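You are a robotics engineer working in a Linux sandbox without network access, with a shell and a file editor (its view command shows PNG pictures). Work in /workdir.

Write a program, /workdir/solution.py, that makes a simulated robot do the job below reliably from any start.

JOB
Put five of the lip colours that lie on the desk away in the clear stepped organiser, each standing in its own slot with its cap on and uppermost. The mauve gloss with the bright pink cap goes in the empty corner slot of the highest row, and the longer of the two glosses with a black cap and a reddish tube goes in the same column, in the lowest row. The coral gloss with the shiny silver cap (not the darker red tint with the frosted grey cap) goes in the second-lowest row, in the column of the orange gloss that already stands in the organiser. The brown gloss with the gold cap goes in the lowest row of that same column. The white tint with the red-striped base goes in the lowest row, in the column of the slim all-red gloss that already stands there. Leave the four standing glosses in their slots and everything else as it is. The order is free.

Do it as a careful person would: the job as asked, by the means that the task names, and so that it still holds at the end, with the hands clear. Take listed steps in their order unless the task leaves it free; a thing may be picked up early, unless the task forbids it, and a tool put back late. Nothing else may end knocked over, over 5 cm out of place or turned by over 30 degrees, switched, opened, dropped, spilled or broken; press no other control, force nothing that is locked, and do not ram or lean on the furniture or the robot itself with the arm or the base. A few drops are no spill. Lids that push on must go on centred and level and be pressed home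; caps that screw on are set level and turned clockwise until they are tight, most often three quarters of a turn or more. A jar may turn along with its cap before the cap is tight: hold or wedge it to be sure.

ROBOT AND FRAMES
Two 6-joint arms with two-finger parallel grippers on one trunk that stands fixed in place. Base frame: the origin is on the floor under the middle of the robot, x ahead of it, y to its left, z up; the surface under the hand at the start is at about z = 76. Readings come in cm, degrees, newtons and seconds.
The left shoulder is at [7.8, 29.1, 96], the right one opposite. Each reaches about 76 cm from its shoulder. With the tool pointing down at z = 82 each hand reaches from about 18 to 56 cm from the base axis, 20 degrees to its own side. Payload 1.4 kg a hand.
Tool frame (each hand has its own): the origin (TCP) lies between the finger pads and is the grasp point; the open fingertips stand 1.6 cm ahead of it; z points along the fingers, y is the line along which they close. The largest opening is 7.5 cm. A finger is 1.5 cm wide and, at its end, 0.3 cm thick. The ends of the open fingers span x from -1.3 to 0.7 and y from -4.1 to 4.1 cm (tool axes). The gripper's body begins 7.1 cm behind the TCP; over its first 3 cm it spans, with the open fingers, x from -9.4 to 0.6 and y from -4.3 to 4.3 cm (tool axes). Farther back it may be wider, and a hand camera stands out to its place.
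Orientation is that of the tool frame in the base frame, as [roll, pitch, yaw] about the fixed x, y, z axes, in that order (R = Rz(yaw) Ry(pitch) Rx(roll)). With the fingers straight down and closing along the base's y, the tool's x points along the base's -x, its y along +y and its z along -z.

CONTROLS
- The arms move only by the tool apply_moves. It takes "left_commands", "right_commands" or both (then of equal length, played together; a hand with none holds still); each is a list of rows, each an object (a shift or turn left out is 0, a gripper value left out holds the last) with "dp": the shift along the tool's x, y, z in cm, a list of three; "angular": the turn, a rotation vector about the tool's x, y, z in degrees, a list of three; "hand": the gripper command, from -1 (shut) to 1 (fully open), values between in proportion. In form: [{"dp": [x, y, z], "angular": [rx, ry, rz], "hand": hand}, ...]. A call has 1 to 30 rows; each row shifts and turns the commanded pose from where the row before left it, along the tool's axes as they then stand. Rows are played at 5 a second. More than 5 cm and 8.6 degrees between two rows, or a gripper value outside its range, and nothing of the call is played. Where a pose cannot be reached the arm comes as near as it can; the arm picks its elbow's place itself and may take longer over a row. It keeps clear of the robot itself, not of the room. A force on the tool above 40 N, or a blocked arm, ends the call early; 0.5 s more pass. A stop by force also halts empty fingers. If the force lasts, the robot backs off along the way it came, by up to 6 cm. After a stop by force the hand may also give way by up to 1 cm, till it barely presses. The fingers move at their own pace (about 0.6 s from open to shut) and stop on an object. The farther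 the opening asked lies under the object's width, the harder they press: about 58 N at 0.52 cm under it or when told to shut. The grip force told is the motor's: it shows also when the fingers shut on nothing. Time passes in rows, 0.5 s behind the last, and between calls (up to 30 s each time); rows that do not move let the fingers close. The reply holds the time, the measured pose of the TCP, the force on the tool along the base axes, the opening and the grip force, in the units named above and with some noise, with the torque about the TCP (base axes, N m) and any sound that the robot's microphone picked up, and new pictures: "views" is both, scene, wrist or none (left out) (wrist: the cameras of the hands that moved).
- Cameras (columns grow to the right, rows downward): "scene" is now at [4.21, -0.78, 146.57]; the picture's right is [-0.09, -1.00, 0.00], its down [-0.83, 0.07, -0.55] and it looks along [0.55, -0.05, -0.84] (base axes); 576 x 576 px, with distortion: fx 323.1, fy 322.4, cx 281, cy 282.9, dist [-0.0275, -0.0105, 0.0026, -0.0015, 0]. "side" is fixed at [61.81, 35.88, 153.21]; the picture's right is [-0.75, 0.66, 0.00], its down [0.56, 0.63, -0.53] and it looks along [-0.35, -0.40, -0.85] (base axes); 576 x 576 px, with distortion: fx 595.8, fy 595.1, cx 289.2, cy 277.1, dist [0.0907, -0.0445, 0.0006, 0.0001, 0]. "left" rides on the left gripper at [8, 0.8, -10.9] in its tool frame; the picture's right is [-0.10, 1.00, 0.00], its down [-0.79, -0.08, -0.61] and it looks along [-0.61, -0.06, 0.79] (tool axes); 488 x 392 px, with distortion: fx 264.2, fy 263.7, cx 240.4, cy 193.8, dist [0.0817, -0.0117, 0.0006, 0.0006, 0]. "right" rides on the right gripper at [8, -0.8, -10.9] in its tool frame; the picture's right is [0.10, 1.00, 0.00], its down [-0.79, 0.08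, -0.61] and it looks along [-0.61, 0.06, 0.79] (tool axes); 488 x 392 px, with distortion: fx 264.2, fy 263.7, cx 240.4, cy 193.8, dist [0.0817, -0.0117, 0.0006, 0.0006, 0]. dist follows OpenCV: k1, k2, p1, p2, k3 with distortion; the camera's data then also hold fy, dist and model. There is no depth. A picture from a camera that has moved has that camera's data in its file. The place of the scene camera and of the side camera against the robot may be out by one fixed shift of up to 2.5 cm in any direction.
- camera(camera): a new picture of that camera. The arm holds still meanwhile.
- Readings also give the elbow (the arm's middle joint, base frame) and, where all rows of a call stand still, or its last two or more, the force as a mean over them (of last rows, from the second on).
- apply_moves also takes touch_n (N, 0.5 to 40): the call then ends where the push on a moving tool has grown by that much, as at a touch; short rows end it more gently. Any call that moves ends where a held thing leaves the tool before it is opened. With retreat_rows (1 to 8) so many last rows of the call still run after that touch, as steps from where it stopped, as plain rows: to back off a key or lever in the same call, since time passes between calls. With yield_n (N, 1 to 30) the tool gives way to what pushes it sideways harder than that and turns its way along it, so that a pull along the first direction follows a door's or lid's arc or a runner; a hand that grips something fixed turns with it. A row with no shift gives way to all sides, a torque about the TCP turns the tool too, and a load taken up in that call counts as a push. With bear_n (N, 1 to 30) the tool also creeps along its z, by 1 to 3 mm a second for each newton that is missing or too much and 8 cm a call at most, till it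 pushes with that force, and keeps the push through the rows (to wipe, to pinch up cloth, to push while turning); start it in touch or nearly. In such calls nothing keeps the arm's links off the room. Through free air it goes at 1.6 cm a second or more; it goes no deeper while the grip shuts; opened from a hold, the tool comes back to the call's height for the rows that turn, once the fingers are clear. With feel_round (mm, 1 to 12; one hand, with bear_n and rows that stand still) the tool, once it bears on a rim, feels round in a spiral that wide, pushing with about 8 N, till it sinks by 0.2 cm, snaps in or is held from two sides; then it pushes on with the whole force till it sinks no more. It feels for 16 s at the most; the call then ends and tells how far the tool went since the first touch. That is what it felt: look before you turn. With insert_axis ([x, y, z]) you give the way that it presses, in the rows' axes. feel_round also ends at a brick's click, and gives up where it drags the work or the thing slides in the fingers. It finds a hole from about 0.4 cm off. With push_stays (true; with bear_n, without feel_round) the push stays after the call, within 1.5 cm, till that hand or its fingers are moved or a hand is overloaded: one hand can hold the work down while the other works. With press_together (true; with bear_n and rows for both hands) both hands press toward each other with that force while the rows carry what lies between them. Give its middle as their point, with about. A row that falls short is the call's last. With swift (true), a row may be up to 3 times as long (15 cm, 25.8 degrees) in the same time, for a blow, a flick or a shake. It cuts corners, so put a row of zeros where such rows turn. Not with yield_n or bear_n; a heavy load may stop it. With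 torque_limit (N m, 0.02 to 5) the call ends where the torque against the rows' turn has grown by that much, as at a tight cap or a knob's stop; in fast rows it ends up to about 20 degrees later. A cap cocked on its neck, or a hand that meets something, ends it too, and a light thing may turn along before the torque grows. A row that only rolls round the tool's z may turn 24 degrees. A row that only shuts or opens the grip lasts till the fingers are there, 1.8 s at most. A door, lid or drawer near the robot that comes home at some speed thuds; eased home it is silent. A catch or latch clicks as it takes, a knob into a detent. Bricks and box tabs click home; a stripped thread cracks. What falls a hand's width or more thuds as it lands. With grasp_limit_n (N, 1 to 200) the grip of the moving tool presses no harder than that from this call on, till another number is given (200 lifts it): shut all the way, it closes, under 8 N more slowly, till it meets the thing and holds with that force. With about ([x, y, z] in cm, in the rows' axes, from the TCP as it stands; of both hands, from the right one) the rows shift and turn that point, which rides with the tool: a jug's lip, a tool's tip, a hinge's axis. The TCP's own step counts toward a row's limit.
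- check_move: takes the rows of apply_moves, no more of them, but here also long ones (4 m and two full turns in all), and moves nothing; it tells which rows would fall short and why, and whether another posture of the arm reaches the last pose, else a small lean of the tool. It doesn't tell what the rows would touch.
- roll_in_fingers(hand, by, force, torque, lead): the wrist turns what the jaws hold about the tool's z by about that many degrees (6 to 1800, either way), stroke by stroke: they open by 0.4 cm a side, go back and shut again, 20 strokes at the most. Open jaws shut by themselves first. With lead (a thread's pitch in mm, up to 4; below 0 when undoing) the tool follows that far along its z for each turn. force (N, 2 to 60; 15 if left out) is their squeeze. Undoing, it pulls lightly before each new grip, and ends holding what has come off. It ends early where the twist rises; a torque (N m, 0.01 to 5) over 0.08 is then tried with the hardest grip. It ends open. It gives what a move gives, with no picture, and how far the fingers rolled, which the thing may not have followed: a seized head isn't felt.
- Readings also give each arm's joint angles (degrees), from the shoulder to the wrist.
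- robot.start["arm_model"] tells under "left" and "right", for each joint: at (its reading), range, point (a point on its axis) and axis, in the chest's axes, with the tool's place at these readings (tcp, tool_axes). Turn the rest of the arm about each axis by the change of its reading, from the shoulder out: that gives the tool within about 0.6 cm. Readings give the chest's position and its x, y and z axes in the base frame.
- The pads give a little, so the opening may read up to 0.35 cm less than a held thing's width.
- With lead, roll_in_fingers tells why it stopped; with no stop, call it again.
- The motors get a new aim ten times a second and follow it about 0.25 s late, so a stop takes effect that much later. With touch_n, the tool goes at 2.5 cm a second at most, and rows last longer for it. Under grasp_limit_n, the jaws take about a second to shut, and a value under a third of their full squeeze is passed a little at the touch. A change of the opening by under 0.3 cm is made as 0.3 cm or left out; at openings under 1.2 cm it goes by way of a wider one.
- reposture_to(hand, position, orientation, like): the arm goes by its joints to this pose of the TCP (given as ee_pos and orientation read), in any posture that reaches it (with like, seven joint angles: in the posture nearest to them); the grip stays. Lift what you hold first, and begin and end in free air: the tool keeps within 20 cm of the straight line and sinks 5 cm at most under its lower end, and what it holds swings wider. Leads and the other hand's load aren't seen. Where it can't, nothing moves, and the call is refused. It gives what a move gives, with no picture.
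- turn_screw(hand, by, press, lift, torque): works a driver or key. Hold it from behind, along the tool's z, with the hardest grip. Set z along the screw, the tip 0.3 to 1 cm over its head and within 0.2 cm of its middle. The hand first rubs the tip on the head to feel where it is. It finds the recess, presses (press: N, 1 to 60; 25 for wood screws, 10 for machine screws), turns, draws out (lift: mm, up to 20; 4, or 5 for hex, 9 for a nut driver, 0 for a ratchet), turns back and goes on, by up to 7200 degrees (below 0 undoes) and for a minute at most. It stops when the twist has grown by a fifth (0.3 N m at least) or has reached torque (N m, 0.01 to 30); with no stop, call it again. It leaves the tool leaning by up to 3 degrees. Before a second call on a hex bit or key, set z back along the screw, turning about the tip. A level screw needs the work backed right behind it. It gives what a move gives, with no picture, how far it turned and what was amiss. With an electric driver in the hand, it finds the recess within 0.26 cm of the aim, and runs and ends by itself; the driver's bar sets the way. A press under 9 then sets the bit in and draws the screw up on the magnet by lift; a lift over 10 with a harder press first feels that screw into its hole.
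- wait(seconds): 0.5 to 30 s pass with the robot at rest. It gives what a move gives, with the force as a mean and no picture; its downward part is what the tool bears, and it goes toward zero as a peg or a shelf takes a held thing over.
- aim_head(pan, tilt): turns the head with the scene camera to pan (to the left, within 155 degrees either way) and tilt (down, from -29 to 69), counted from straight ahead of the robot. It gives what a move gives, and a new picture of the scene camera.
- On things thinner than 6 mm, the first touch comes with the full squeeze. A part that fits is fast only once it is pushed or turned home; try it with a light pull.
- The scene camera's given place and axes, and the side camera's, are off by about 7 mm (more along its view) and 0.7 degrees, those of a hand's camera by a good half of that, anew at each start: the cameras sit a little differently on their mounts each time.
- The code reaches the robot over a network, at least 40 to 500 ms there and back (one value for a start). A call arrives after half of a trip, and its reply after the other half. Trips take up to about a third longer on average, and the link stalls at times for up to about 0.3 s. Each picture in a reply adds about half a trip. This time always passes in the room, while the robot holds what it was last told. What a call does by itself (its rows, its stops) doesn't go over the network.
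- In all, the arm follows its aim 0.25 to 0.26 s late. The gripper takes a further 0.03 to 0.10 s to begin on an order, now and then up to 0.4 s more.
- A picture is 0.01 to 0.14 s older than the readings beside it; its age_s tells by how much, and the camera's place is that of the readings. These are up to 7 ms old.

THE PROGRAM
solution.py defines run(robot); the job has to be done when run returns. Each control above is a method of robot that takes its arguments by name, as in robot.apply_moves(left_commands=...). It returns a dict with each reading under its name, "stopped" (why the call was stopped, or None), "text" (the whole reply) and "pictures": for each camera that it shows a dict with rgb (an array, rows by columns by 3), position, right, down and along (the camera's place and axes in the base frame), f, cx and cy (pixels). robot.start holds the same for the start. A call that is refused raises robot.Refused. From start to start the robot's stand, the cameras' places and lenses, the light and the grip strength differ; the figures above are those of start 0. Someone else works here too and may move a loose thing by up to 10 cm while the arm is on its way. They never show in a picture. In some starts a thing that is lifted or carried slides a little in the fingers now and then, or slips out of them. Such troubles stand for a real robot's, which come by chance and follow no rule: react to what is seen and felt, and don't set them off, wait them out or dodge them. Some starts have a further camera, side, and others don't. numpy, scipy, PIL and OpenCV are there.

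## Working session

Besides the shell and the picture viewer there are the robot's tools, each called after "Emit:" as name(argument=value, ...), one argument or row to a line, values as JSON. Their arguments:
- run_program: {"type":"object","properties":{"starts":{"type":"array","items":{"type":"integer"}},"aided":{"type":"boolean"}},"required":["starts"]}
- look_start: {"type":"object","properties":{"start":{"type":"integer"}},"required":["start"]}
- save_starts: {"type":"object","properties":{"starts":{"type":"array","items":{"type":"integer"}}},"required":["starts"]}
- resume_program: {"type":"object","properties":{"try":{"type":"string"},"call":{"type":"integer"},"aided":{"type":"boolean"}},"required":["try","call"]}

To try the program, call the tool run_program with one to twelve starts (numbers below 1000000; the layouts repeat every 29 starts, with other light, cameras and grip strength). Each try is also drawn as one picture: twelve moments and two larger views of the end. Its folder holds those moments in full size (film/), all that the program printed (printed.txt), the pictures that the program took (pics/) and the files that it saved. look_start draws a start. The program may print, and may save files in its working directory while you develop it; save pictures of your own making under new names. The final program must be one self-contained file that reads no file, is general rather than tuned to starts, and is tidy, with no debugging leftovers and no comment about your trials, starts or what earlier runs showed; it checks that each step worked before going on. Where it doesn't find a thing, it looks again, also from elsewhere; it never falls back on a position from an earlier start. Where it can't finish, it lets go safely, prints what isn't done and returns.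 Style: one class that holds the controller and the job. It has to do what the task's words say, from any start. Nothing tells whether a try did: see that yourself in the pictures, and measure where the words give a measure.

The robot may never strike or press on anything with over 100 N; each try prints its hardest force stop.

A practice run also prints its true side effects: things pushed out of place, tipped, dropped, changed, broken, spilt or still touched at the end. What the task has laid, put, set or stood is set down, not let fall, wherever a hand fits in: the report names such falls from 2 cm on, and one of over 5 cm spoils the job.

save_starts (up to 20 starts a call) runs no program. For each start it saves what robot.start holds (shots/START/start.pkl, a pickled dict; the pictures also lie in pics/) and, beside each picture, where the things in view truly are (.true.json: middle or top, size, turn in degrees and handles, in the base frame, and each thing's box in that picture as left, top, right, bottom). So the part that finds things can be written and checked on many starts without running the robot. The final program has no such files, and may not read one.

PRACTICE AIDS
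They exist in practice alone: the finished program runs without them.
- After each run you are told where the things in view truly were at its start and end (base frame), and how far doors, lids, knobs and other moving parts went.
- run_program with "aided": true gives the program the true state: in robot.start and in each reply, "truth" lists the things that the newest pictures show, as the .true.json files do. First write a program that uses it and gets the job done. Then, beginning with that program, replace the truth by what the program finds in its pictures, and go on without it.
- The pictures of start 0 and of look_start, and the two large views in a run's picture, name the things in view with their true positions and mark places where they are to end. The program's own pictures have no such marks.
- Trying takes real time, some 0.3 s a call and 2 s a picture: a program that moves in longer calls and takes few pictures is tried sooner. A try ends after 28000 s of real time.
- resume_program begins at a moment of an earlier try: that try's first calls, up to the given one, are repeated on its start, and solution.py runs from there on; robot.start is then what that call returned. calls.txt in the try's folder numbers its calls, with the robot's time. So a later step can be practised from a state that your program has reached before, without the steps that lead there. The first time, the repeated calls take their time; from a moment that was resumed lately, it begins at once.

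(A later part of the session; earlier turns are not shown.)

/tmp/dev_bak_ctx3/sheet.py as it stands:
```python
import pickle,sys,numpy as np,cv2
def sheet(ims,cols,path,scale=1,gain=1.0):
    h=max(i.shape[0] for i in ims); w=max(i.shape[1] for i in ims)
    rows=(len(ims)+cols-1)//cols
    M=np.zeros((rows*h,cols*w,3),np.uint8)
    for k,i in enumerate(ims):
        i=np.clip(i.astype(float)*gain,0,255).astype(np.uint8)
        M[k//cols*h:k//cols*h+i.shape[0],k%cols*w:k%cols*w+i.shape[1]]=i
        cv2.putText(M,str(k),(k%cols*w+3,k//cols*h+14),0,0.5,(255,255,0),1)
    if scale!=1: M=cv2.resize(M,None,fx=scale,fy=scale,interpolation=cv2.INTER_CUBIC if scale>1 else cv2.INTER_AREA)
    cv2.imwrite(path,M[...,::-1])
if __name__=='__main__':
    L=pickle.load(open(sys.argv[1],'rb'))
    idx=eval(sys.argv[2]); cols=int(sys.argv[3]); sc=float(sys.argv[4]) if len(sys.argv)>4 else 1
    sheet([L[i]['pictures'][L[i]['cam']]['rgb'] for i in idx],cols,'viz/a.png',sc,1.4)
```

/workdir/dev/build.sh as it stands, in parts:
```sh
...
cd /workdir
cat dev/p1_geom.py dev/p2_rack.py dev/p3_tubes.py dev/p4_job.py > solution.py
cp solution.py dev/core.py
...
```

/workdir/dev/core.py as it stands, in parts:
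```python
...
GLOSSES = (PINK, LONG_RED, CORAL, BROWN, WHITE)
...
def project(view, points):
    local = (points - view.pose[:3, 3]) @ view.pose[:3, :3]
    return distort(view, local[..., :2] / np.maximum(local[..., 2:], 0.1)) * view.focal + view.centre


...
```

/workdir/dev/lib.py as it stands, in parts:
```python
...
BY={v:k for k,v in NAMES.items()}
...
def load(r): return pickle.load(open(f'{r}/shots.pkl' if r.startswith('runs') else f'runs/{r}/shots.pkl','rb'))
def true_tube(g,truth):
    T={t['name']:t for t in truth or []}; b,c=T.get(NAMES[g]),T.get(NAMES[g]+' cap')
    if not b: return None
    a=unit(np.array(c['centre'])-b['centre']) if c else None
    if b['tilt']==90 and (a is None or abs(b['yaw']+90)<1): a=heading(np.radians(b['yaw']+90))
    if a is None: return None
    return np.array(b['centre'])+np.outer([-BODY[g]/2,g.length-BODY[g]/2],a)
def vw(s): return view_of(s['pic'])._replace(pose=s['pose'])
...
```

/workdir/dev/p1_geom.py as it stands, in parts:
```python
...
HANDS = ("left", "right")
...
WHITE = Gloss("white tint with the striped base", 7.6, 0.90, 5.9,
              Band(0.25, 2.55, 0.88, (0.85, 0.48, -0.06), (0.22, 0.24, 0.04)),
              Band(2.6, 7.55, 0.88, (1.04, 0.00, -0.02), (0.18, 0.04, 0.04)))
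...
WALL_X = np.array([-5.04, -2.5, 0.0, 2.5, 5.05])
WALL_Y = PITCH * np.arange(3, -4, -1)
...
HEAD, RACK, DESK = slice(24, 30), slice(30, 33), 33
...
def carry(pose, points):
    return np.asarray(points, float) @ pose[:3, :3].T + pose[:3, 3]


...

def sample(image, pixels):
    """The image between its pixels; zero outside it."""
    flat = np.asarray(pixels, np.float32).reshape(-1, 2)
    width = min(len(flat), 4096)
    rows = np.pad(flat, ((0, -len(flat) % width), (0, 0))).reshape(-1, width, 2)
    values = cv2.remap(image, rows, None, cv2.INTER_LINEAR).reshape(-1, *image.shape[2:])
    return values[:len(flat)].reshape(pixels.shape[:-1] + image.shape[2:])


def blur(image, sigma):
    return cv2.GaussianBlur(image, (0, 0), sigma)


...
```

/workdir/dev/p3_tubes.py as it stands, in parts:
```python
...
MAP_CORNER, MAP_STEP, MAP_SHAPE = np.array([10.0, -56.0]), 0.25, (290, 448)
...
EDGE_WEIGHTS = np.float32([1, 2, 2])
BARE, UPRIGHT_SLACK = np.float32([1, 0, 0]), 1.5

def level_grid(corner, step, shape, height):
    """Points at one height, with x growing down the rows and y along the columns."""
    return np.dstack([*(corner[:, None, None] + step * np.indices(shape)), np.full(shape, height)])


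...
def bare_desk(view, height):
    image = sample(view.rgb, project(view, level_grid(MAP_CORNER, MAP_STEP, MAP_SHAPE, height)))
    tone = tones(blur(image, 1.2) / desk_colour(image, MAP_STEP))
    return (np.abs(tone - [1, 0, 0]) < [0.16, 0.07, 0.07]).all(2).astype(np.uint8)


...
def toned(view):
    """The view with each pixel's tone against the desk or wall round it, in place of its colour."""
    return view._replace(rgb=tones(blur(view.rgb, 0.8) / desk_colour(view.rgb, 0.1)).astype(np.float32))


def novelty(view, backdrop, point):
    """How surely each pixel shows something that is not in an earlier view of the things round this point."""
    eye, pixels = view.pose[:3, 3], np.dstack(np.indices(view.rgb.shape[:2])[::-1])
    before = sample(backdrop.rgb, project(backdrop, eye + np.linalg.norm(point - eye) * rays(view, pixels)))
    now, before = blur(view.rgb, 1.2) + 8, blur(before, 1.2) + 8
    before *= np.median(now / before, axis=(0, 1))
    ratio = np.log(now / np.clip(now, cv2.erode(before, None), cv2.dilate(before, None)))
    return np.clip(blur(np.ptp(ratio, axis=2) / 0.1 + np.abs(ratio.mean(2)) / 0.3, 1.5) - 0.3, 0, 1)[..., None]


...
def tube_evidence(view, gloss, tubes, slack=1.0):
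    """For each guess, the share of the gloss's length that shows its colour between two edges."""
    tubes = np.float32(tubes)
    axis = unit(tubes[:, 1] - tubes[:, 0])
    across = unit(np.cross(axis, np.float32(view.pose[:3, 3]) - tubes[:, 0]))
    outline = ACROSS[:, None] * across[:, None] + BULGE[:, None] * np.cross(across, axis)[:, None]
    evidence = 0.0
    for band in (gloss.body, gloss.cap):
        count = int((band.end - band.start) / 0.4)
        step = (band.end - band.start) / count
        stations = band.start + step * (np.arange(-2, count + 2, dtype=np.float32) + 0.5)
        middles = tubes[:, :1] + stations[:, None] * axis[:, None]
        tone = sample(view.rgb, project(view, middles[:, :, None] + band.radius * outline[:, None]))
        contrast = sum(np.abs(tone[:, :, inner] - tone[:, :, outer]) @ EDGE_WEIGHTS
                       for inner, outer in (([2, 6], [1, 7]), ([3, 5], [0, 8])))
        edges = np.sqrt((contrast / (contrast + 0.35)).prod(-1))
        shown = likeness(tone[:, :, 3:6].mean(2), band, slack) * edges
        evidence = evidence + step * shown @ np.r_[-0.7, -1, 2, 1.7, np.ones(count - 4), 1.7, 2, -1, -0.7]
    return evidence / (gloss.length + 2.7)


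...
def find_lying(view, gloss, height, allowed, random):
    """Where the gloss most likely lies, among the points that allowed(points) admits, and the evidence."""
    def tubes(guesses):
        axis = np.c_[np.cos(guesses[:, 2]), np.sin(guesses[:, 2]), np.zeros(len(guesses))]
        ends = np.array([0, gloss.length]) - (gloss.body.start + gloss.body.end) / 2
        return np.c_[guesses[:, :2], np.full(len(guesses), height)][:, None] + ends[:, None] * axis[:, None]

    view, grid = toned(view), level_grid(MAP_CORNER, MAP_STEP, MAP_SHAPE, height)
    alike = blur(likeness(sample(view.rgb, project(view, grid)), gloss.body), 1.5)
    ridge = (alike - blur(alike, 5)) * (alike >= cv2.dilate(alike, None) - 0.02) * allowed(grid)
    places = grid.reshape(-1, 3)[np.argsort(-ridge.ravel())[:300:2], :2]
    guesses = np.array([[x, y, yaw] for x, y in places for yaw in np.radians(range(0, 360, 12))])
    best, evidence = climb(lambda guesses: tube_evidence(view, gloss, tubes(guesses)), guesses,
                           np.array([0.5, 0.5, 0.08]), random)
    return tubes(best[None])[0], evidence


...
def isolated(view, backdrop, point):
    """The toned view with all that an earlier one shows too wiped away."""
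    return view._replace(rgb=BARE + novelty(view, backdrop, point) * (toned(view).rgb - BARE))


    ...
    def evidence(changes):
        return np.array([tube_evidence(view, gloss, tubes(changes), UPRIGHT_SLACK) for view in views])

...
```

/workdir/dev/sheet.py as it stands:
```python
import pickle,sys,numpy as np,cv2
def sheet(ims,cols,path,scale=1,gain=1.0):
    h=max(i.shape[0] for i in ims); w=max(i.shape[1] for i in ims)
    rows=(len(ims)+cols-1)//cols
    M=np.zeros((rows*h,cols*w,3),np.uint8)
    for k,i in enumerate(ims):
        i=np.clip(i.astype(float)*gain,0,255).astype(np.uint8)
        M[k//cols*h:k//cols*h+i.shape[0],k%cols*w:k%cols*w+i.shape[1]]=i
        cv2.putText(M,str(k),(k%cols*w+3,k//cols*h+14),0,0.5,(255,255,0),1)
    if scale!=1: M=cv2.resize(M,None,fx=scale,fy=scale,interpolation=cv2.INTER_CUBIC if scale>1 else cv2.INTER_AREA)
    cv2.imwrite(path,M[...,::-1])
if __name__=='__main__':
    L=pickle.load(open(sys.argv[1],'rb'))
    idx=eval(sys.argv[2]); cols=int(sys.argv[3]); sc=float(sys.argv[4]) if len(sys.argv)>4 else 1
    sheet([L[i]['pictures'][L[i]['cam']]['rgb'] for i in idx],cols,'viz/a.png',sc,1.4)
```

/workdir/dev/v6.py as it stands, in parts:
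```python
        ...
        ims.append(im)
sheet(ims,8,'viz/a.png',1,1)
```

```bash
cd /workdir; python - <<'E'
exec(open('dev/lib.py').read())
D=load('014_start11')
for i in (69,70):
    s=D['shots'][i]; print({k:v for k,v in s['read'].items() if 'joint' in k or 'ee_pos' in k or 'orient' in k or 'elbow' in k}); print(np.degrees(s['state'][:12]))
E
cat > /tmp/probe.py <<'E'
import numpy as np
from scipy.spatial.transform import Rotation as R
def run(robot):
    s=robot.start; A=R.from_euler('xyz',s['right_orientation'],degrees=True).as_matrix()
    print(s['right_ee_pos'],s['right_joint angles'],s['left_ee_pos'],s['text'][:300])
    rows=[dict(dp=(A.T@[0,0,-1.5]).tolist())]*4
    print(robot.check_move(right_commands=rows)['text'])
    r=robot.apply_moves(right_commands=rows[:2]); print(r['text'][:1500])
E
cp /tmp/probe.py solution.py
```

```text
{'left_ee_pos': [52.75, -1.85, 91.05], 'left_orientation': [-178.7, 39.6, 135.0], 'left_joint angles': [32.3, 42.7, 0.0, 67.9, 30.7, 80.7, -9.9], 'left_elbow': [22.79, 19.39, 115.38], 'right_ee_pos': [35.53, -23.83, 85.47], 'right_orientation': [-178.9, -33.0, -129.6], 'right_joint angles': [23.4, 47.5, 0.0, 80.7, 81.5, 105.3, -23.3], 'right_elbow': [25.7, -21.51, 113.8]}
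[ 0.2  -0.13  0.68 -0.51 -0.19 -1.88 -0.72  0.28 -0.1   1.61 -0.45  1.28]
{'left_ee_pos': [52.76, -1.86, 91.05], 'left_orientation': [-178.7, 39.7, 135.0], 'left_joint angles': [32.3, 42.7, 0.0, 67.8, 30.7, 80.7, -9.9], 'left_elbow': [22.79, 19.39, 115.38], 'right_ee_pos': [35.57, -23.87, 84.54], 'right_orientation': [-179.2, -33.7, -129.1], 'right_joint angles': [23.5, 49.0, 0.0, 80.6, 80.6, 105.6, -23.5], 'right_elbow': [26.1, -21.28, 113.3]}
[ 0.2  -0.13  0.68 -0.51 -0.19 -1.88 -0.72  0.28 -0.1   1.61 -0.45  1.28]
```

Emit:
resume_program(
  try="014_start11",
  call=348,
  aided=true,
)

```text
start 11: the program ran to its end; ended at 599 s after 2 calls; force stops 0; side effects: none; picture: runs/016_start11/film.png
truly, at the start (base frame, cm): pink-cap lip gloss middle [37.6, 11.0, 76.7], turned -90.0 degrees; back row first slot top [68.6, 2.5, 78.7], turned -91.0 degrees; silver-cap lip gloss middle [36.2, -13.0, 76.8], turned -90.0 degrees; second row sixth slot top [63.3, -9.9, 77.1], turned -91.0 degrees; long red black-cap lip gloss middle [36.4, 3.0, 76.8], turned -90.0 degrees; front row first slot top [61.1, 2.7, 76.3], turned -91.0 degrees; red-striped lip tint middle [36.8, -5.0, 76.9], turned -90.0 degrees; front row fourth slot top [60.9, -4.8, 76.3], turned -91.0 degrees; gold-cap lip gloss middle [37.6, -21.0, 76.8], turned -90.0 degrees; front row sixth slot top [60.8, -9.8, 76.3], turned -91.0 degrees; silver-cap lip gloss cap middle [38.9, -13.0, 76.8], turned -90.0 degrees; gold-cap lip gloss cap middle [39.8, -21.0, 76.8], turned -90.0 degrees; long red black-cap lip gloss cap middle [38.9, 3.0, 76.8], turned -90.0 degrees; red-striped lip tint cap middle [39.7, -5.0, 76.9], turned -90.0 degrees; pink-cap lip gloss cap middle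 [40.5, 11.0, 76.7], turned -90.0 degrees; purple lip cream middle [53.1, -12.3, 76.8], turned -13.0 degrees
truly, at the end (base frame, cm): pink-cap lip gloss middle [69.2, 2.3, 83.3], turned -176.0 degrees; back row first slot top [68.8, 2.5, 78.7], turned -92.0 degrees; silver-cap lip gloss middle [63.4, -9.8, 80.3], turned -122.0 degrees; second row sixth slot top [63.3, -9.8, 77.1], turned -92.0 degrees; long red black-cap lip gloss middle [61.5, 2.8, 79.7], turned -66.0 degrees; front row first slot top [61.3, 2.7, 76.3], turned -92.0 degrees; red-striped lip tint middle [36.8, -5.0, 76.9], turned -90.0 degrees; front row fourth slot top [61.0, -4.8, 76.3], turned -92.0 degrees; gold-cap lip gloss middle [33.5, -27.2, 76.8], turned -41.0 degrees; front row sixth slot top [60.8, -9.7, 76.3], turned -92.0 degrees; gold-cap lip gloss cap middle [34.9, -25.5, 76.8], turned -41.0 degrees; long red black-cap lip gloss cap middle [61.5, 2.8, 82.2], turned -66.0 degrees; black lipstick cap middle [52.5, 0.4, 77.0], turned -166.0 degrees; pale pink lemon-print lip gloss cap middle [54.1, -3.6, 76.9], turned 76.0 degrees; flower-cap lip gloss middle [55.6, 0.1, 76.7], turned 15.0 degrees; silver-cap lip gloss cap middle [63.4, -9.8, 83.0], turned -122.0 degrees
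truly, parts that move: maroon hair claw jaw turns from 0 (shut) to 50 (open) degrees: -0 at the start, -0 to -0 on the way, -0 at the end; teal hair claw jaw turns from 0 (shut) to 50 (open) degrees: -0 at the start, -0 to -0 on the way, -0 at the end
[35.76, -23.85, 84.35] [23.5, 48.9, 0.0, 80.8, 79.8, 105.7, -23.7] [52.75, -1.88, 91.06] time_s: 597.9
left_ee_pos: [52.75, -1.88, 91.06]
left_orientation: [-178.7, 39.7, 135.0]
left_contact_force: [-5.2, 2.5, -0.4]
left_mean force: [-4.83, 3.05, -0.51]
left_wrist_torque: [0.0, 0.04, 0.03]
left_opening: 7.5
left_grasp_force: 0.1
left_joint angles: [32.3, 42.7, 0.0, 67.8, 30.7, 80.7, -9.
right hand would fall short: row 1, 2, 3, 4 (row 1: the arm would meet the other arm; short by 1.3 cm and 0.0 degrees; another posture of the arm reaches the last pose)
time_s: 599.0
left_ee_pos: [52.75, -1.88, 91.06]
left_orientation: [-178.7, 39.7, 135.0]
left_contact_force: [-4.5, 3.8, 0.0]
left_wrist_torque: [0.01, 0.06, 0.07]
left_opening: 7.5
left_grasp_force: 0.1
left_joint angles: [32.3, 42.7, 0.0, 67.8, 30.7, 80.7, -9.9]
left_elbow: [22.79, 19.39, 115.4]
right_ee_pos: [35.8, -23.81, 81.74]
right_orientation: [-178.5, -32.7, -129.1]
right_contact_force: [0.1, -0.3, 0.6]
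right_wrist_torque: [-0.01, 0.0, -0.04]
right_opening: 3.4
right_grasp_force: 0.1
right_joint angles: [23.5, 51.4, 0.0, 82.5, 75.2, 105.7, -23.7]
right_elbow: [26.81, -21.01, 112.5]
right joints allow a turn about the tool's z of: [140.0, -90.0]
chest position: [0.01, -0.01, 96.0]
chest axes: [[1.0, 0.0, 0.0], [0.0, 1.0, 0.0], [0.0, 0.0, 1.0]]
head pan, tilt: [0.1, 55.0]
```

```bash
cd /workdir; cat > dev/w4.py <<'E'
exec(open('dev/lib.py').read())
import collections
T=collections.defaultdict(list);F=collections.defaultdict(list)
for r in sorted(sum((glob.glob(f'runs/{a}*') for a in sys.argv[1:]),[])):
    S=load(r)['shots']; last={}
    for i,s in enumerate(S):
        for g in GLOSSES:
            t=true_tube(g,s['truth'])
            if t is not None: last[g]=t
        if s.get('kind') in('survey','down'):
            g=BY[s['tag']]; t=true_tube(g,s['truth']); t=last[g] if t is None else t
            err=np.linalg.norm(t-s['found'],axis=1).max()
            (T if err<3.5 else F)[s['kind'],g.name[:5]].append((round(float(s['evidence']),2),r[5:],i,round(float(err),1)))
for k in sorted(T): print(k,'true min',sorted(T[k])[:4],'\n     false max',sorted(F[k])[::-1][:4])
E
python dev/w4.py 012 013 014
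```

```text
('down', 'brown') true min [(0.52, '013_start9', 58, 0.6), (0.53, '013_start13', 55, 0.9), (0.55, '013_start5', 47, 0.9), (0.55, '014_start14', 67, 1.5)] 
     false max [(0.35, '014_start17', 69, 11.9)]
('down', 'coral') true min [(0.51, '014_start10', 54, 1.2), (0.56, '014_start23', 54, 1.1), (0.57, '014_start10', 50, 1.2), (0.58, '014_start11', 46, 0.7)] 
     false max []
('down', 'long ') true min [(0.47, '014_start10', 35, 0.9), (0.48, '014_start23', 31, 0.6), (0.52, '014_start14', 33, 1.5), (0.52, '014_start14', 34, 1.4)] 
     false max [(0.22, '014_start14', 29, 18.1), (0.2, '014_start17', 31, 18.1), (0.17, '014_start18', 31, 19.7)]
('down', 'mauve') true min [(0.57, '013_start9', 11, 0.6), (0.57, '014_start17', 16, 0.3), (0.59, '012_start0', 11, 0.7), (0.59, '013_start5', 10, 0.5)] 
     false max [(0.25, '014_start10', 12, 21.5)]
('down', 'white') true min [(0.34, '014_start14', 84, 3.2), (0.36, '014_start11', 111, 2.3), (0.39, '014_start10', 94, 1.1), (0.43, '014_start10', 88, 0.8)] 
     false max [(0.37, '014_start11', 110, 21.1), (0.36, '014_start14', 87, 29.2), (0.36, '014_start11', 108, 37.2), (0.35, '014_start23', 90, 9.9)]
('survey', 'brown') true min [(0.47, '014_start23', 73, 2.4), (0.48, '014_start10', 71, 1.8), (0.48, '014_start14', 69, 2.7), (0.49, '013_start6', 75, 2.3)] 
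     false max []
('survey', 'coral') true min [(0.38, '014_start18', 50, 1.1), (0.39, '012_start3', 35, 1.1), (0.39, '014_start11', 48, 1.3), (0.41, '014_start23', 47, 1.8)] 
     false max []
('survey', 'long ') true min [(0.38, '014_start23', 33, 2.0), (0.42, '014_start10', 33, 2.3), (0.44, '014_start17', 33, 1.0), (0.45, '014_start10', 28, 2.1)] 
     false max []
('survey', 'mauve') true min [(0.44, '014_start18', 14, 0.9), (0.47, '014_start14', 14, 2.0), (0.5, '012_start3', 9, 1.2), (0.5, '013_start6', 9, 1.7)] 
     false max []
('survey', 'white') true min [(0.33, '014_start10', 90, 1.9), (0.33, '014_start14', 86, 2.4), (0.36, '014_start11', 106, 1.6), (0.39, '014_start17', 90, 0.8)] 
     false max []
```

```bash
cd /workdir; cat > dev/w5.py <<'E'
exec(open('dev/lib.py').read())
items=eval(sys.argv[1]); ims=[]
for r,i in items:
    s=load(r)['shots'][i]; v=vw(s); im=np.asarray(s['pic']['rgb']).copy(); p=project(v,s['found']); c=p.mean(0)
    h=max(40,np.linalg.norm(p[1]-p[0])*0.9); z=160/h
    M=np.array([[z,0,160-z*c[0]],[0,z,160-z*c[1]]]); im=cv2.warpAffine(im,M,(320,320),flags=cv2.INTER_CUBIC); im=np.clip(im*(170/np.percentile(im,80)),0,255).astype(np.uint8)
    for k,q in enumerate(p*z+M[:,2]): cv2.circle(im,tuple(q.astype(int).tolist()),3,(0,255,0) if k else (0,0,255),-1)
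    cv2.putText(im,f"{r[4:]} {i} {s['cam']} {s['evidence']:.2f}",(4,14),0,0.45,(255,255,0),1); ims.append(im)
while len(ims)%4: ims.append(ims[0]*0)
cv2.imwrite('viz/a.png',np.vstack([np.hstack(ims[k:k+4]) for k in range(0,len(ims),4)])[...,::-1])
E
python dev/w5.py "[('014_start14',84),('014_start11',111),('014_start10',94),('014_start10',88),('014_start11',110),('014_start14',87),('014_start11',108),('014_start23',90),('014_start10',90),('014_start14',86),('014_start11',106),('014_start17',69)]"
```

```text
(no output)
```

View /workdir/viz/a.png

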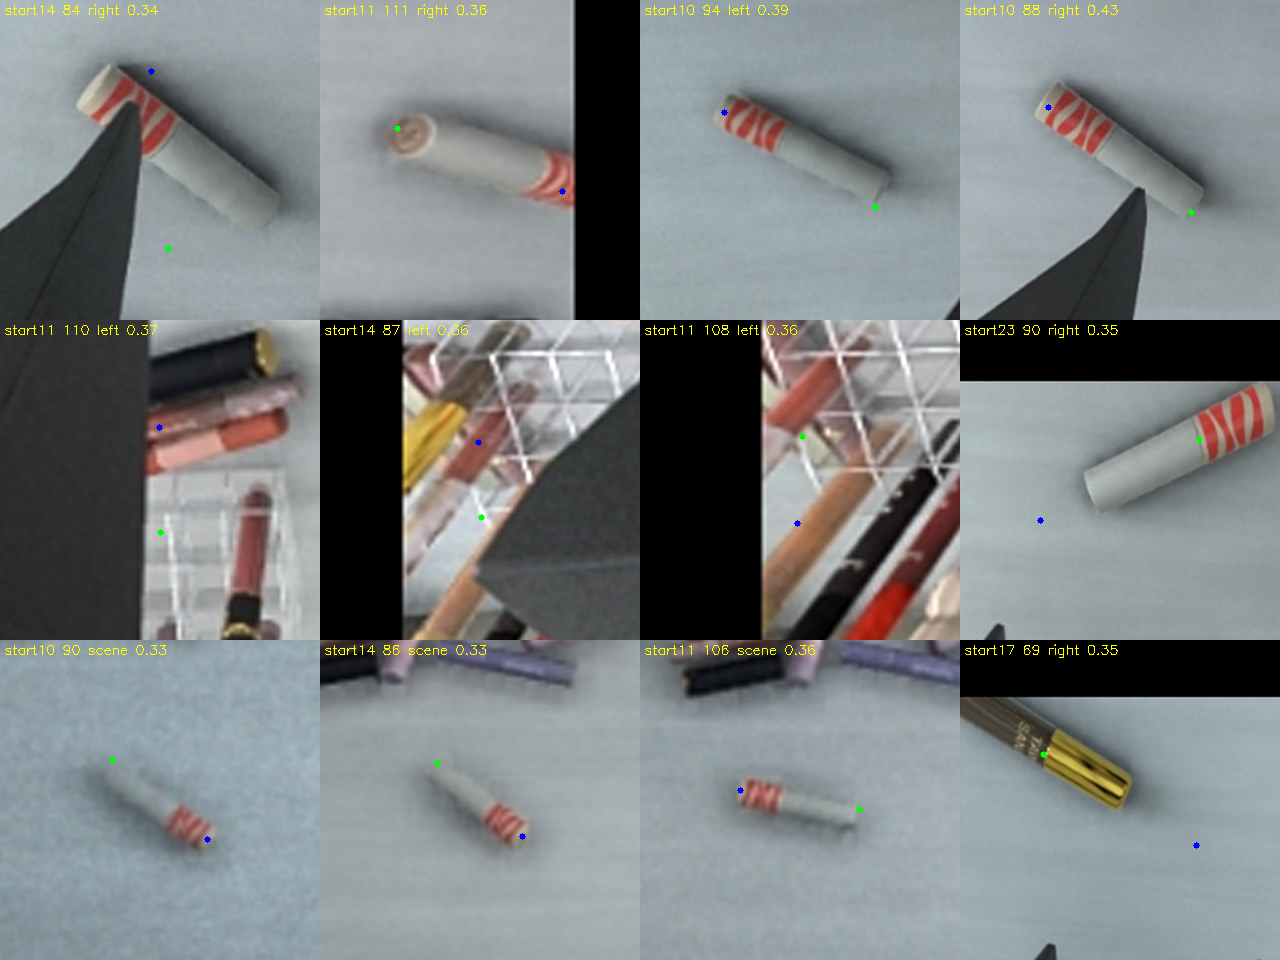

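```bash
cd /workdir; python - <<'E'
def edit(p,pairs):
    s=open(p).read()
    for a,b in pairs:
        assert s.count(a)==1,(a,s.count(a)); s=s.replace(a,b)
    open(p,'w').write(s)
edit('dev/p1_geom.py',[('''def sample(image, pixels):
    """The image between its pixels; zero outside it."""''','''def sample(image, pixels, outside=(0, 0, 0)):
    """The image between its pixels."""'''),
('''cv2.remap(image, rows, None, cv2.INTER_LINEAR).reshape''','''cv2.remap(image, rows, None, cv2.INTER_LINEAR, borderValue=outside).reshape''')])
edit('dev/p3_tubes.py',[('BARE, UPRIGHT_SLACK = np.float32([1, 0, 0]), 1.5','BARE, UPRIGHT_SLACK = (1, 0, 0), 1.5'),
('np.abs(tone - [1, 0, 0])','np.abs(tone - BARE)'),
('band.radius * outline[:, None]))','band.radius * outline[:, None]), BARE)'),
('''    """Where the gloss most likely lies, among the points that allowed(points) admits, and the evidence."""''','''    """Where a toned view shows the gloss lying, among the points that allowed(points) admits, and the evidence."""'''),
('''    view, grid = toned(view), level_grid(MAP_CORNER, MAP_STEP, MAP_SHAPE, height)''','''    grid = level_grid(MAP_CORNER, MAP_STEP, MAP_SHAPE, height)'''),
('''    return view._replace(rgb=BARE + novelty(view, backdrop, point) * (toned(view).rgb - BARE))''','''    return wiped(toned(view), 1 - novelty(view, backdrop, point))'''),
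('''def novelty(view''','''def wiped(view, mask):
    """The toned view with bare desk in place of what the mask covers."""
    return view._replace(rgb=np.float32(view.rgb + mask[..., None] * (BARE - view.rgb)))


def own_gripper(views):
    """Mask of what is dark in all these toned views of one hand's camera."""
    dark = np.median([view.rgb[..., 0] for view in views], 0) < 0.6
    _, labels = cv2.connectedComponents(dark.astype(np.uint8))
    return blur(cv2.dilate(np.float32(dark & np.isin(labels, labels[-1])), None, iterations=4), 1.5)


def novelty(view'''),
(''', 1.5) - 0.3, 0, 1)[..., None]''',''', 1.5) - 0.3, 0, 1)'''),
])
E
cat > dev/w6.py <<'E'
exec(open('dev/lib.py').read())
import collections
T=collections.defaultdict(list);F=collections.defaultdict(list); ims=[]
rng=np.random.default_rng(0)
for r in sorted(sum((glob.glob(f'runs/{a}*') for a in sys.argv[1:]),[])):
    S=load(r)['shots']; last={}
    M={h:own_gripper([toned(vw(s)) for s in S[2:10] if s['cam']==h][:3]) for h in HANDS}
    for i,s in enumerate(S):
        for g in GLOSSES:
            t=true_tube(g,s['truth'])
            if t is not None: last[g]=t
        if s.get('kind')=='down' and (BY[s['tag']] is WHITE or s['evidence']<0.53):
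            g=BY[s['tag']]; t=last[g]; v=wiped(toned(vw(s)),M[s['cam']]); R=np.linalg.inv(s['rack'])
            def off(p):
                x,y,_=np.moveaxis(carry(R,p),-1,0); return (x<WALL_X[0])|(np.abs(y)>WALL_Y[0]+0.2*(x-WALL_X[0]))
            f,e=find_lying(v,g,s['state'][DESK]+g.radius,off,rng); err=np.linalg.norm(t-f,axis=1).max()
            (T if err<3.5 else F)[g.name[:5]].append((round(float(e),2),r[5:],i,round(float(err),1)))
            f,e=find_lying(v,g,s['state'][DESK]+g.radius,lambda p:off(p)&(np.linalg.norm(p-t.mean(0),axis=-1)>8),rng); err=np.linalg.norm(t.mean(0)-f.mean(0))
            if err>6: F[g.name[:5]].append((round(float(e),2),r[5:],i,round(float(err),1)))
            if len(ims)<4 and i>80 and i%2: ims.append(np.clip(v.rgb[...,0]*170,0,255).astype(np.uint8))
for k in sorted(T): print(k,'true min',sorted(T[k])[:6],'\n     false max',sorted(F[k])[::-1][:6])
cv2.imwrite('viz/a.png',np.vstack([np.hstack(ims[:2]),np.hstack(ims[2:4])]))
E
time python dev/w6.py 014
```

```text
brown true min [(0.55, '014_start17', 69, 0.9)] 
     false max [(0.23, '014_start17', 69, 60.6)]
coral true min [(0.51, '014_start10', 54, 1.2)] 
     false max [(0.17, '014_start10', 54, 36.3)]
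long  true min [(0.44, '014_start17', 31, 0.6), (0.47, '014_start10', 35, 0.9), (0.48, '014_start23', 31, 0.6), (0.52, '014_start14', 33, 1.5), (0.52, '014_start14', 34, 1.4), (0.59, '014_start18', 31, 0.5)] 
     false max [(0.3, '014_start23', 31, 25.7), (0.3, '014_start17', 31, 18.4), (0.28, '014_start18', 31, 21.2), (0.27, '014_start14', 29, 35.4), (0.27, '014_start14', 29, 25.8), (0.24, '014_start14', 33, 25.4)]
mauve true min [(0.6, '014_start10', 12, 1.0)] 
     false max [(0.15, '014_start10', 12, 16.1)]
white true min [(0.37, '014_start10', 95, 1.7), (0.37, '014_start11', 111, 2.3), (0.38, '014_start10', 94, 0.9), (0.45, '014_start23', 89, 1.0), (0.46, '014_start14', 94, 1.4), (0.46, '014_start18', 85, 1.2)] 
     false max [(0.46, '014_start18', 90, 21.0), (0.39, '014_start14', 95, 20.4), (0.37, '014_start18', 85, 20.1), (0.37, '014_start17', 86, 21.9), (0.37, '014_start14', 84, 18.0), (0.37, '014_start14', 84, 17.8)]
real	0m40.888s
user	0m40.968s
sys	0m1.602s
```

View /workdir/viz/a.png

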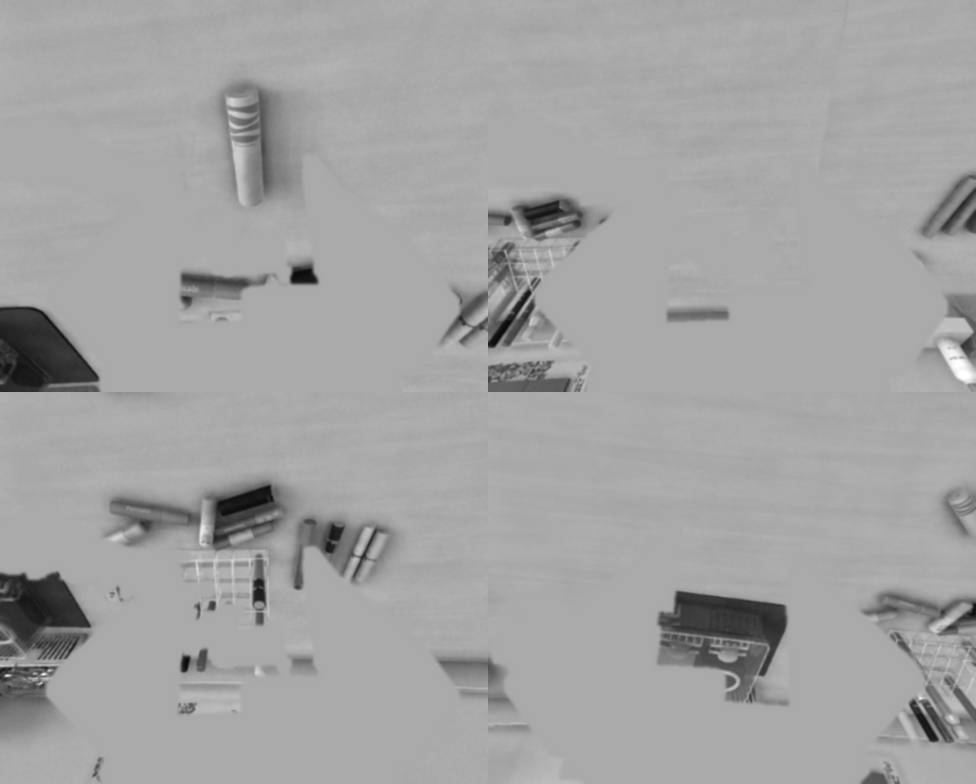

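```bash
cd /workdir && ls -la dev runs && cat dev/build.sh && wc -l dev/p*.py
```

```text
dev:
total 146240
drwxr-xr-x 2 agent agent      4096 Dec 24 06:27 .
drwxr-xr-x 8 agent agent      4096 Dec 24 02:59 ..
-rw-r--r-- 1 agent agent      3930 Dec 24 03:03 base.py
-rwxr-xr-x 1 agent agent       458 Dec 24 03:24 build.sh
-rw-r--r-- 1 agent agent     61901 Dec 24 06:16 core.py
-rw-r--r-- 1 agent agent      7510 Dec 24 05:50 devwrap.py
-rw-r--r-- 1 agent agent      1128 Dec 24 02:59 e1.py
-rw-r--r-- 1 agent agent      2024 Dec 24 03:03 e2.py
-rw-r--r-- 1 agent agent 149371569 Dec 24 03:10 fits.pkl
-rw-r--r-- 1 agent agent      3225 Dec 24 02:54 kin.py
-rwxr-xr-x 1 agent agent       196 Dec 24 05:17 lg.sh
-rw-r--r-- 1 agent agent      1302 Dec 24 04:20 lib.py
-rw-r--r-- 1 agent agent      1614 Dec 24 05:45 marg.py
-rw-r--r-- 1 agent agent       532 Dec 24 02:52 mont.py
-rw-r--r-- 1 agent agent     27609 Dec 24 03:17 obs.pkl
-rw-r--r-- 1 agent agent      1144 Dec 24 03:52 ov_aided.py
-rw-r--r-- 1 agent agent      1237 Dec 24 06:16 ov_check.py
-rw-r--r-- 1 agent agent      1760 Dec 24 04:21 ov_creep.py
-rw-r--r-- 1 agent agent      1130 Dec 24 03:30 ov_fric.py
-rw-r--r-- 1 agent agent      1119 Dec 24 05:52 ov_scramble.py
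-rw-r--r-- 1 agent agent      1103 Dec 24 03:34 ov_touch.py
-rw-r--r-- 1 agent agent     12038 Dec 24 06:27 p1_geom.py
-rw-r--r-- 1 agent agent      6931 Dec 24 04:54 p2_rack.py
-rw-r--r-- 1 agent agent     10008 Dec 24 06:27 p3_tubes.py
-rw-r--r-- 1 agent agent     33409 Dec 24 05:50 p4_job.py
-rw-r--r-- 1 agent agent       866 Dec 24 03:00 sheet.py
-rw-r--r-- 1 agent agent       289 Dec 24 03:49 show.py
-rw-r--r-- 1 agent agent       753 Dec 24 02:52 summ.py
-rw-r--r-- 1 agent agent      1107 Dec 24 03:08 t1.py
-rw-r--r-- 1 agent agent      2653 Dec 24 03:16 t10.py
-rw-r--r-- 1 agent agent      1120 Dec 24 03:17 t11.py
-rw-r--r-- 1 agent agent       528 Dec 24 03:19 t12.py
-rw-r--r-- 1 agent agent       904 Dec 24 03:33 t13.py
-rw-r--r-- 1 agent agent      1629 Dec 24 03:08 t2.py
-rw-r--r-- 1 agent agent      2725 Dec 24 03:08 t3.py
-rw-r--r-- 1 agent agent      1379 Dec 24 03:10 t4.py
-rw-r--r-- 1 agent agent       456 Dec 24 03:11 t5.py
-rw-r--r-- 1 agent agent      1010 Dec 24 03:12 t6.py
-rw-r--r-- 1 agent agent       898 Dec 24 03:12 t7.py
-rw-r--r-- 1 agent agent      1511 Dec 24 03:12 t8.py
-rw-r--r-- 1 agent agent      1132 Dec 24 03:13 t9.py
-rw-r--r-- 1 agent agent      1172 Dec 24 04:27 v1.py
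-rw-r--r-- 1 agent agent       747 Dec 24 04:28 v2.py
-rw-r--r-- 1 agent agent      1385 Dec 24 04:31 v3.py
-rw-r--r-- 1 agent agent      1611 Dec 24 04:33 v4.py
-rw-r--r-- 1 agent agent      2020 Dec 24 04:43 v5.py
-rw-r--r-- 1 agent agent      1019 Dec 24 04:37 v6.py
-rw-r--r-- 1 agent agent      1267 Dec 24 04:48 v7.py
-rw-r--r-- 1 agent agent      2372 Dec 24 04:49 v8.py
-rw-r--r-- 1 agent agent      8488 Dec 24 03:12 vis.py
-rw-r--r-- 1 agent agent      1128 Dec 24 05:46 w1.py
-rw-r--r-- 1 agent agent      1563 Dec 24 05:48 w2.py
-rw-r--r-- 1 agent agent      1845 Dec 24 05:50 w3.py
-rw-r--r-- 1 agent agent       766 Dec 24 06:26 w4.py
-rw-r--r-- 1 agent agent       788 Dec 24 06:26 w5.py
-rw-r--r-- 1 agent agent      1540 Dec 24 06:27 w6.py

runs:
total 144
drwxr-xr-x 36 agent agent 4096 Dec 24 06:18 .
drwxr-xr-x  8 agent agent 4096 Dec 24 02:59 ..
drwxr-xr-x  4 agent agent 4096 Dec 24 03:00 003_start0
drwxr-xr-x  4 agent agent 4096 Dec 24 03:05 004_start0
drwxr-xr-x  4 agent agent 4096 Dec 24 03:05 004_start1
drwxr-xr-x  4 agent agent 4096 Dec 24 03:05 004_start2
drwxr-xr-x  4 agent agent 4096 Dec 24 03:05 004_start3
drwxr-xr-x  4 agent agent 4096 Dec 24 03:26 005_start0
drwxr-xr-x  4 agent agent 4096 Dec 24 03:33 006_start0
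drwxr-xr-x  4 agent agent 4096 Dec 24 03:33 006_start2
drwxr-xr-x  4 agent agent 4096 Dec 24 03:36 007_start3
drwxr-xr-x  4 agent agent 4096 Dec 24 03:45 008_start0
drwxr-xr-x  4 agent agent 4096 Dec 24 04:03 009_start0
drwxr-xr-x  4 agent agent 4096 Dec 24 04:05 009_start3
drwxr-xr-x  4 agent agent 4096 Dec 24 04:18 010_start1
drwxr-xr-x  4 agent agent 4096 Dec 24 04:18 010_start2
drwxr-xr-x  4 agent agent 4096 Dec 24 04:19 010_start4
drwxr-xr-x  4 agent agent 4096 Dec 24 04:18 010_start7
drwxr-xr-x  4 agent agent 4096 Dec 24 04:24 011_start2
drwxr-xr-x  4 agent agent 4096 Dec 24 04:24 011_start3
drwxr-xr-x  4 agent agent 4096 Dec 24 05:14 012_start0
drwxr-xr-x  4 agent agent 4096 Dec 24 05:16 012_start3
drwxr-xr-x  4 agent agent 4096 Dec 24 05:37 013_start12
drwxr-xr-x  4 agent agent 4096 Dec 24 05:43 013_start13
drwxr-xr-x  4 agent agent 4096 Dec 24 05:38 013_start5
drwxr-xr-x  4 agent agent 4096 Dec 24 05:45 013_start6
drwxr-xr-x  4 agent agent 4096 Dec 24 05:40 013_start8
drwxr-xr-x  4 agent agent 4096 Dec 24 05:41 013_start9
drwxr-xr-x  4 agent agent 4096 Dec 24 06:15 014_start10
drwxr-xr-x  4 agent agent 4096 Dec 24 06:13 014_start11
drwxr-xr-x  4 agent agent 4096 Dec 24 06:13 014_start14
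drwxr-xr-x  4 agent agent 4096 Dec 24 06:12 014_start17
drwxr-xr-x  4 agent agent 4096 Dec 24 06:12 014_start18
drwxr-xr-x  4 agent agent 4096 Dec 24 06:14 014_start23
drwxr-xr-x  4 agent agent 4096 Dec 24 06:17 015_start11
drwxr-xr-x  3 agent agent 4096 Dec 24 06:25 016_start11
#!/bin/bash
# usage: build.sh [final | dev [overrides-file]]
cd /workdir
cat dev/p1_geom.py dev/p2_rack.py dev/p3_tubes.py dev/p4_job.py > solution.py
cp solution.py dev/core.py
if [ "$1" != final ]; then
python - "$2" <<'P'
import sys
s=open('dev/devwrap.py').read()
open('solution.py','a').write(s.replace('#OVERRIDES',open(sys.argv[1]).read() if sys.argv[1] else ''))
P
fi
python -c "import ast;ast.parse(open('solution.py').read())" && wc -l solution.py
  277 dev/p1_geom.py
  136 dev/p2_rack.py
  185 dev/p3_tubes.py
  638 dev/p4_job.py
 1236 total
```

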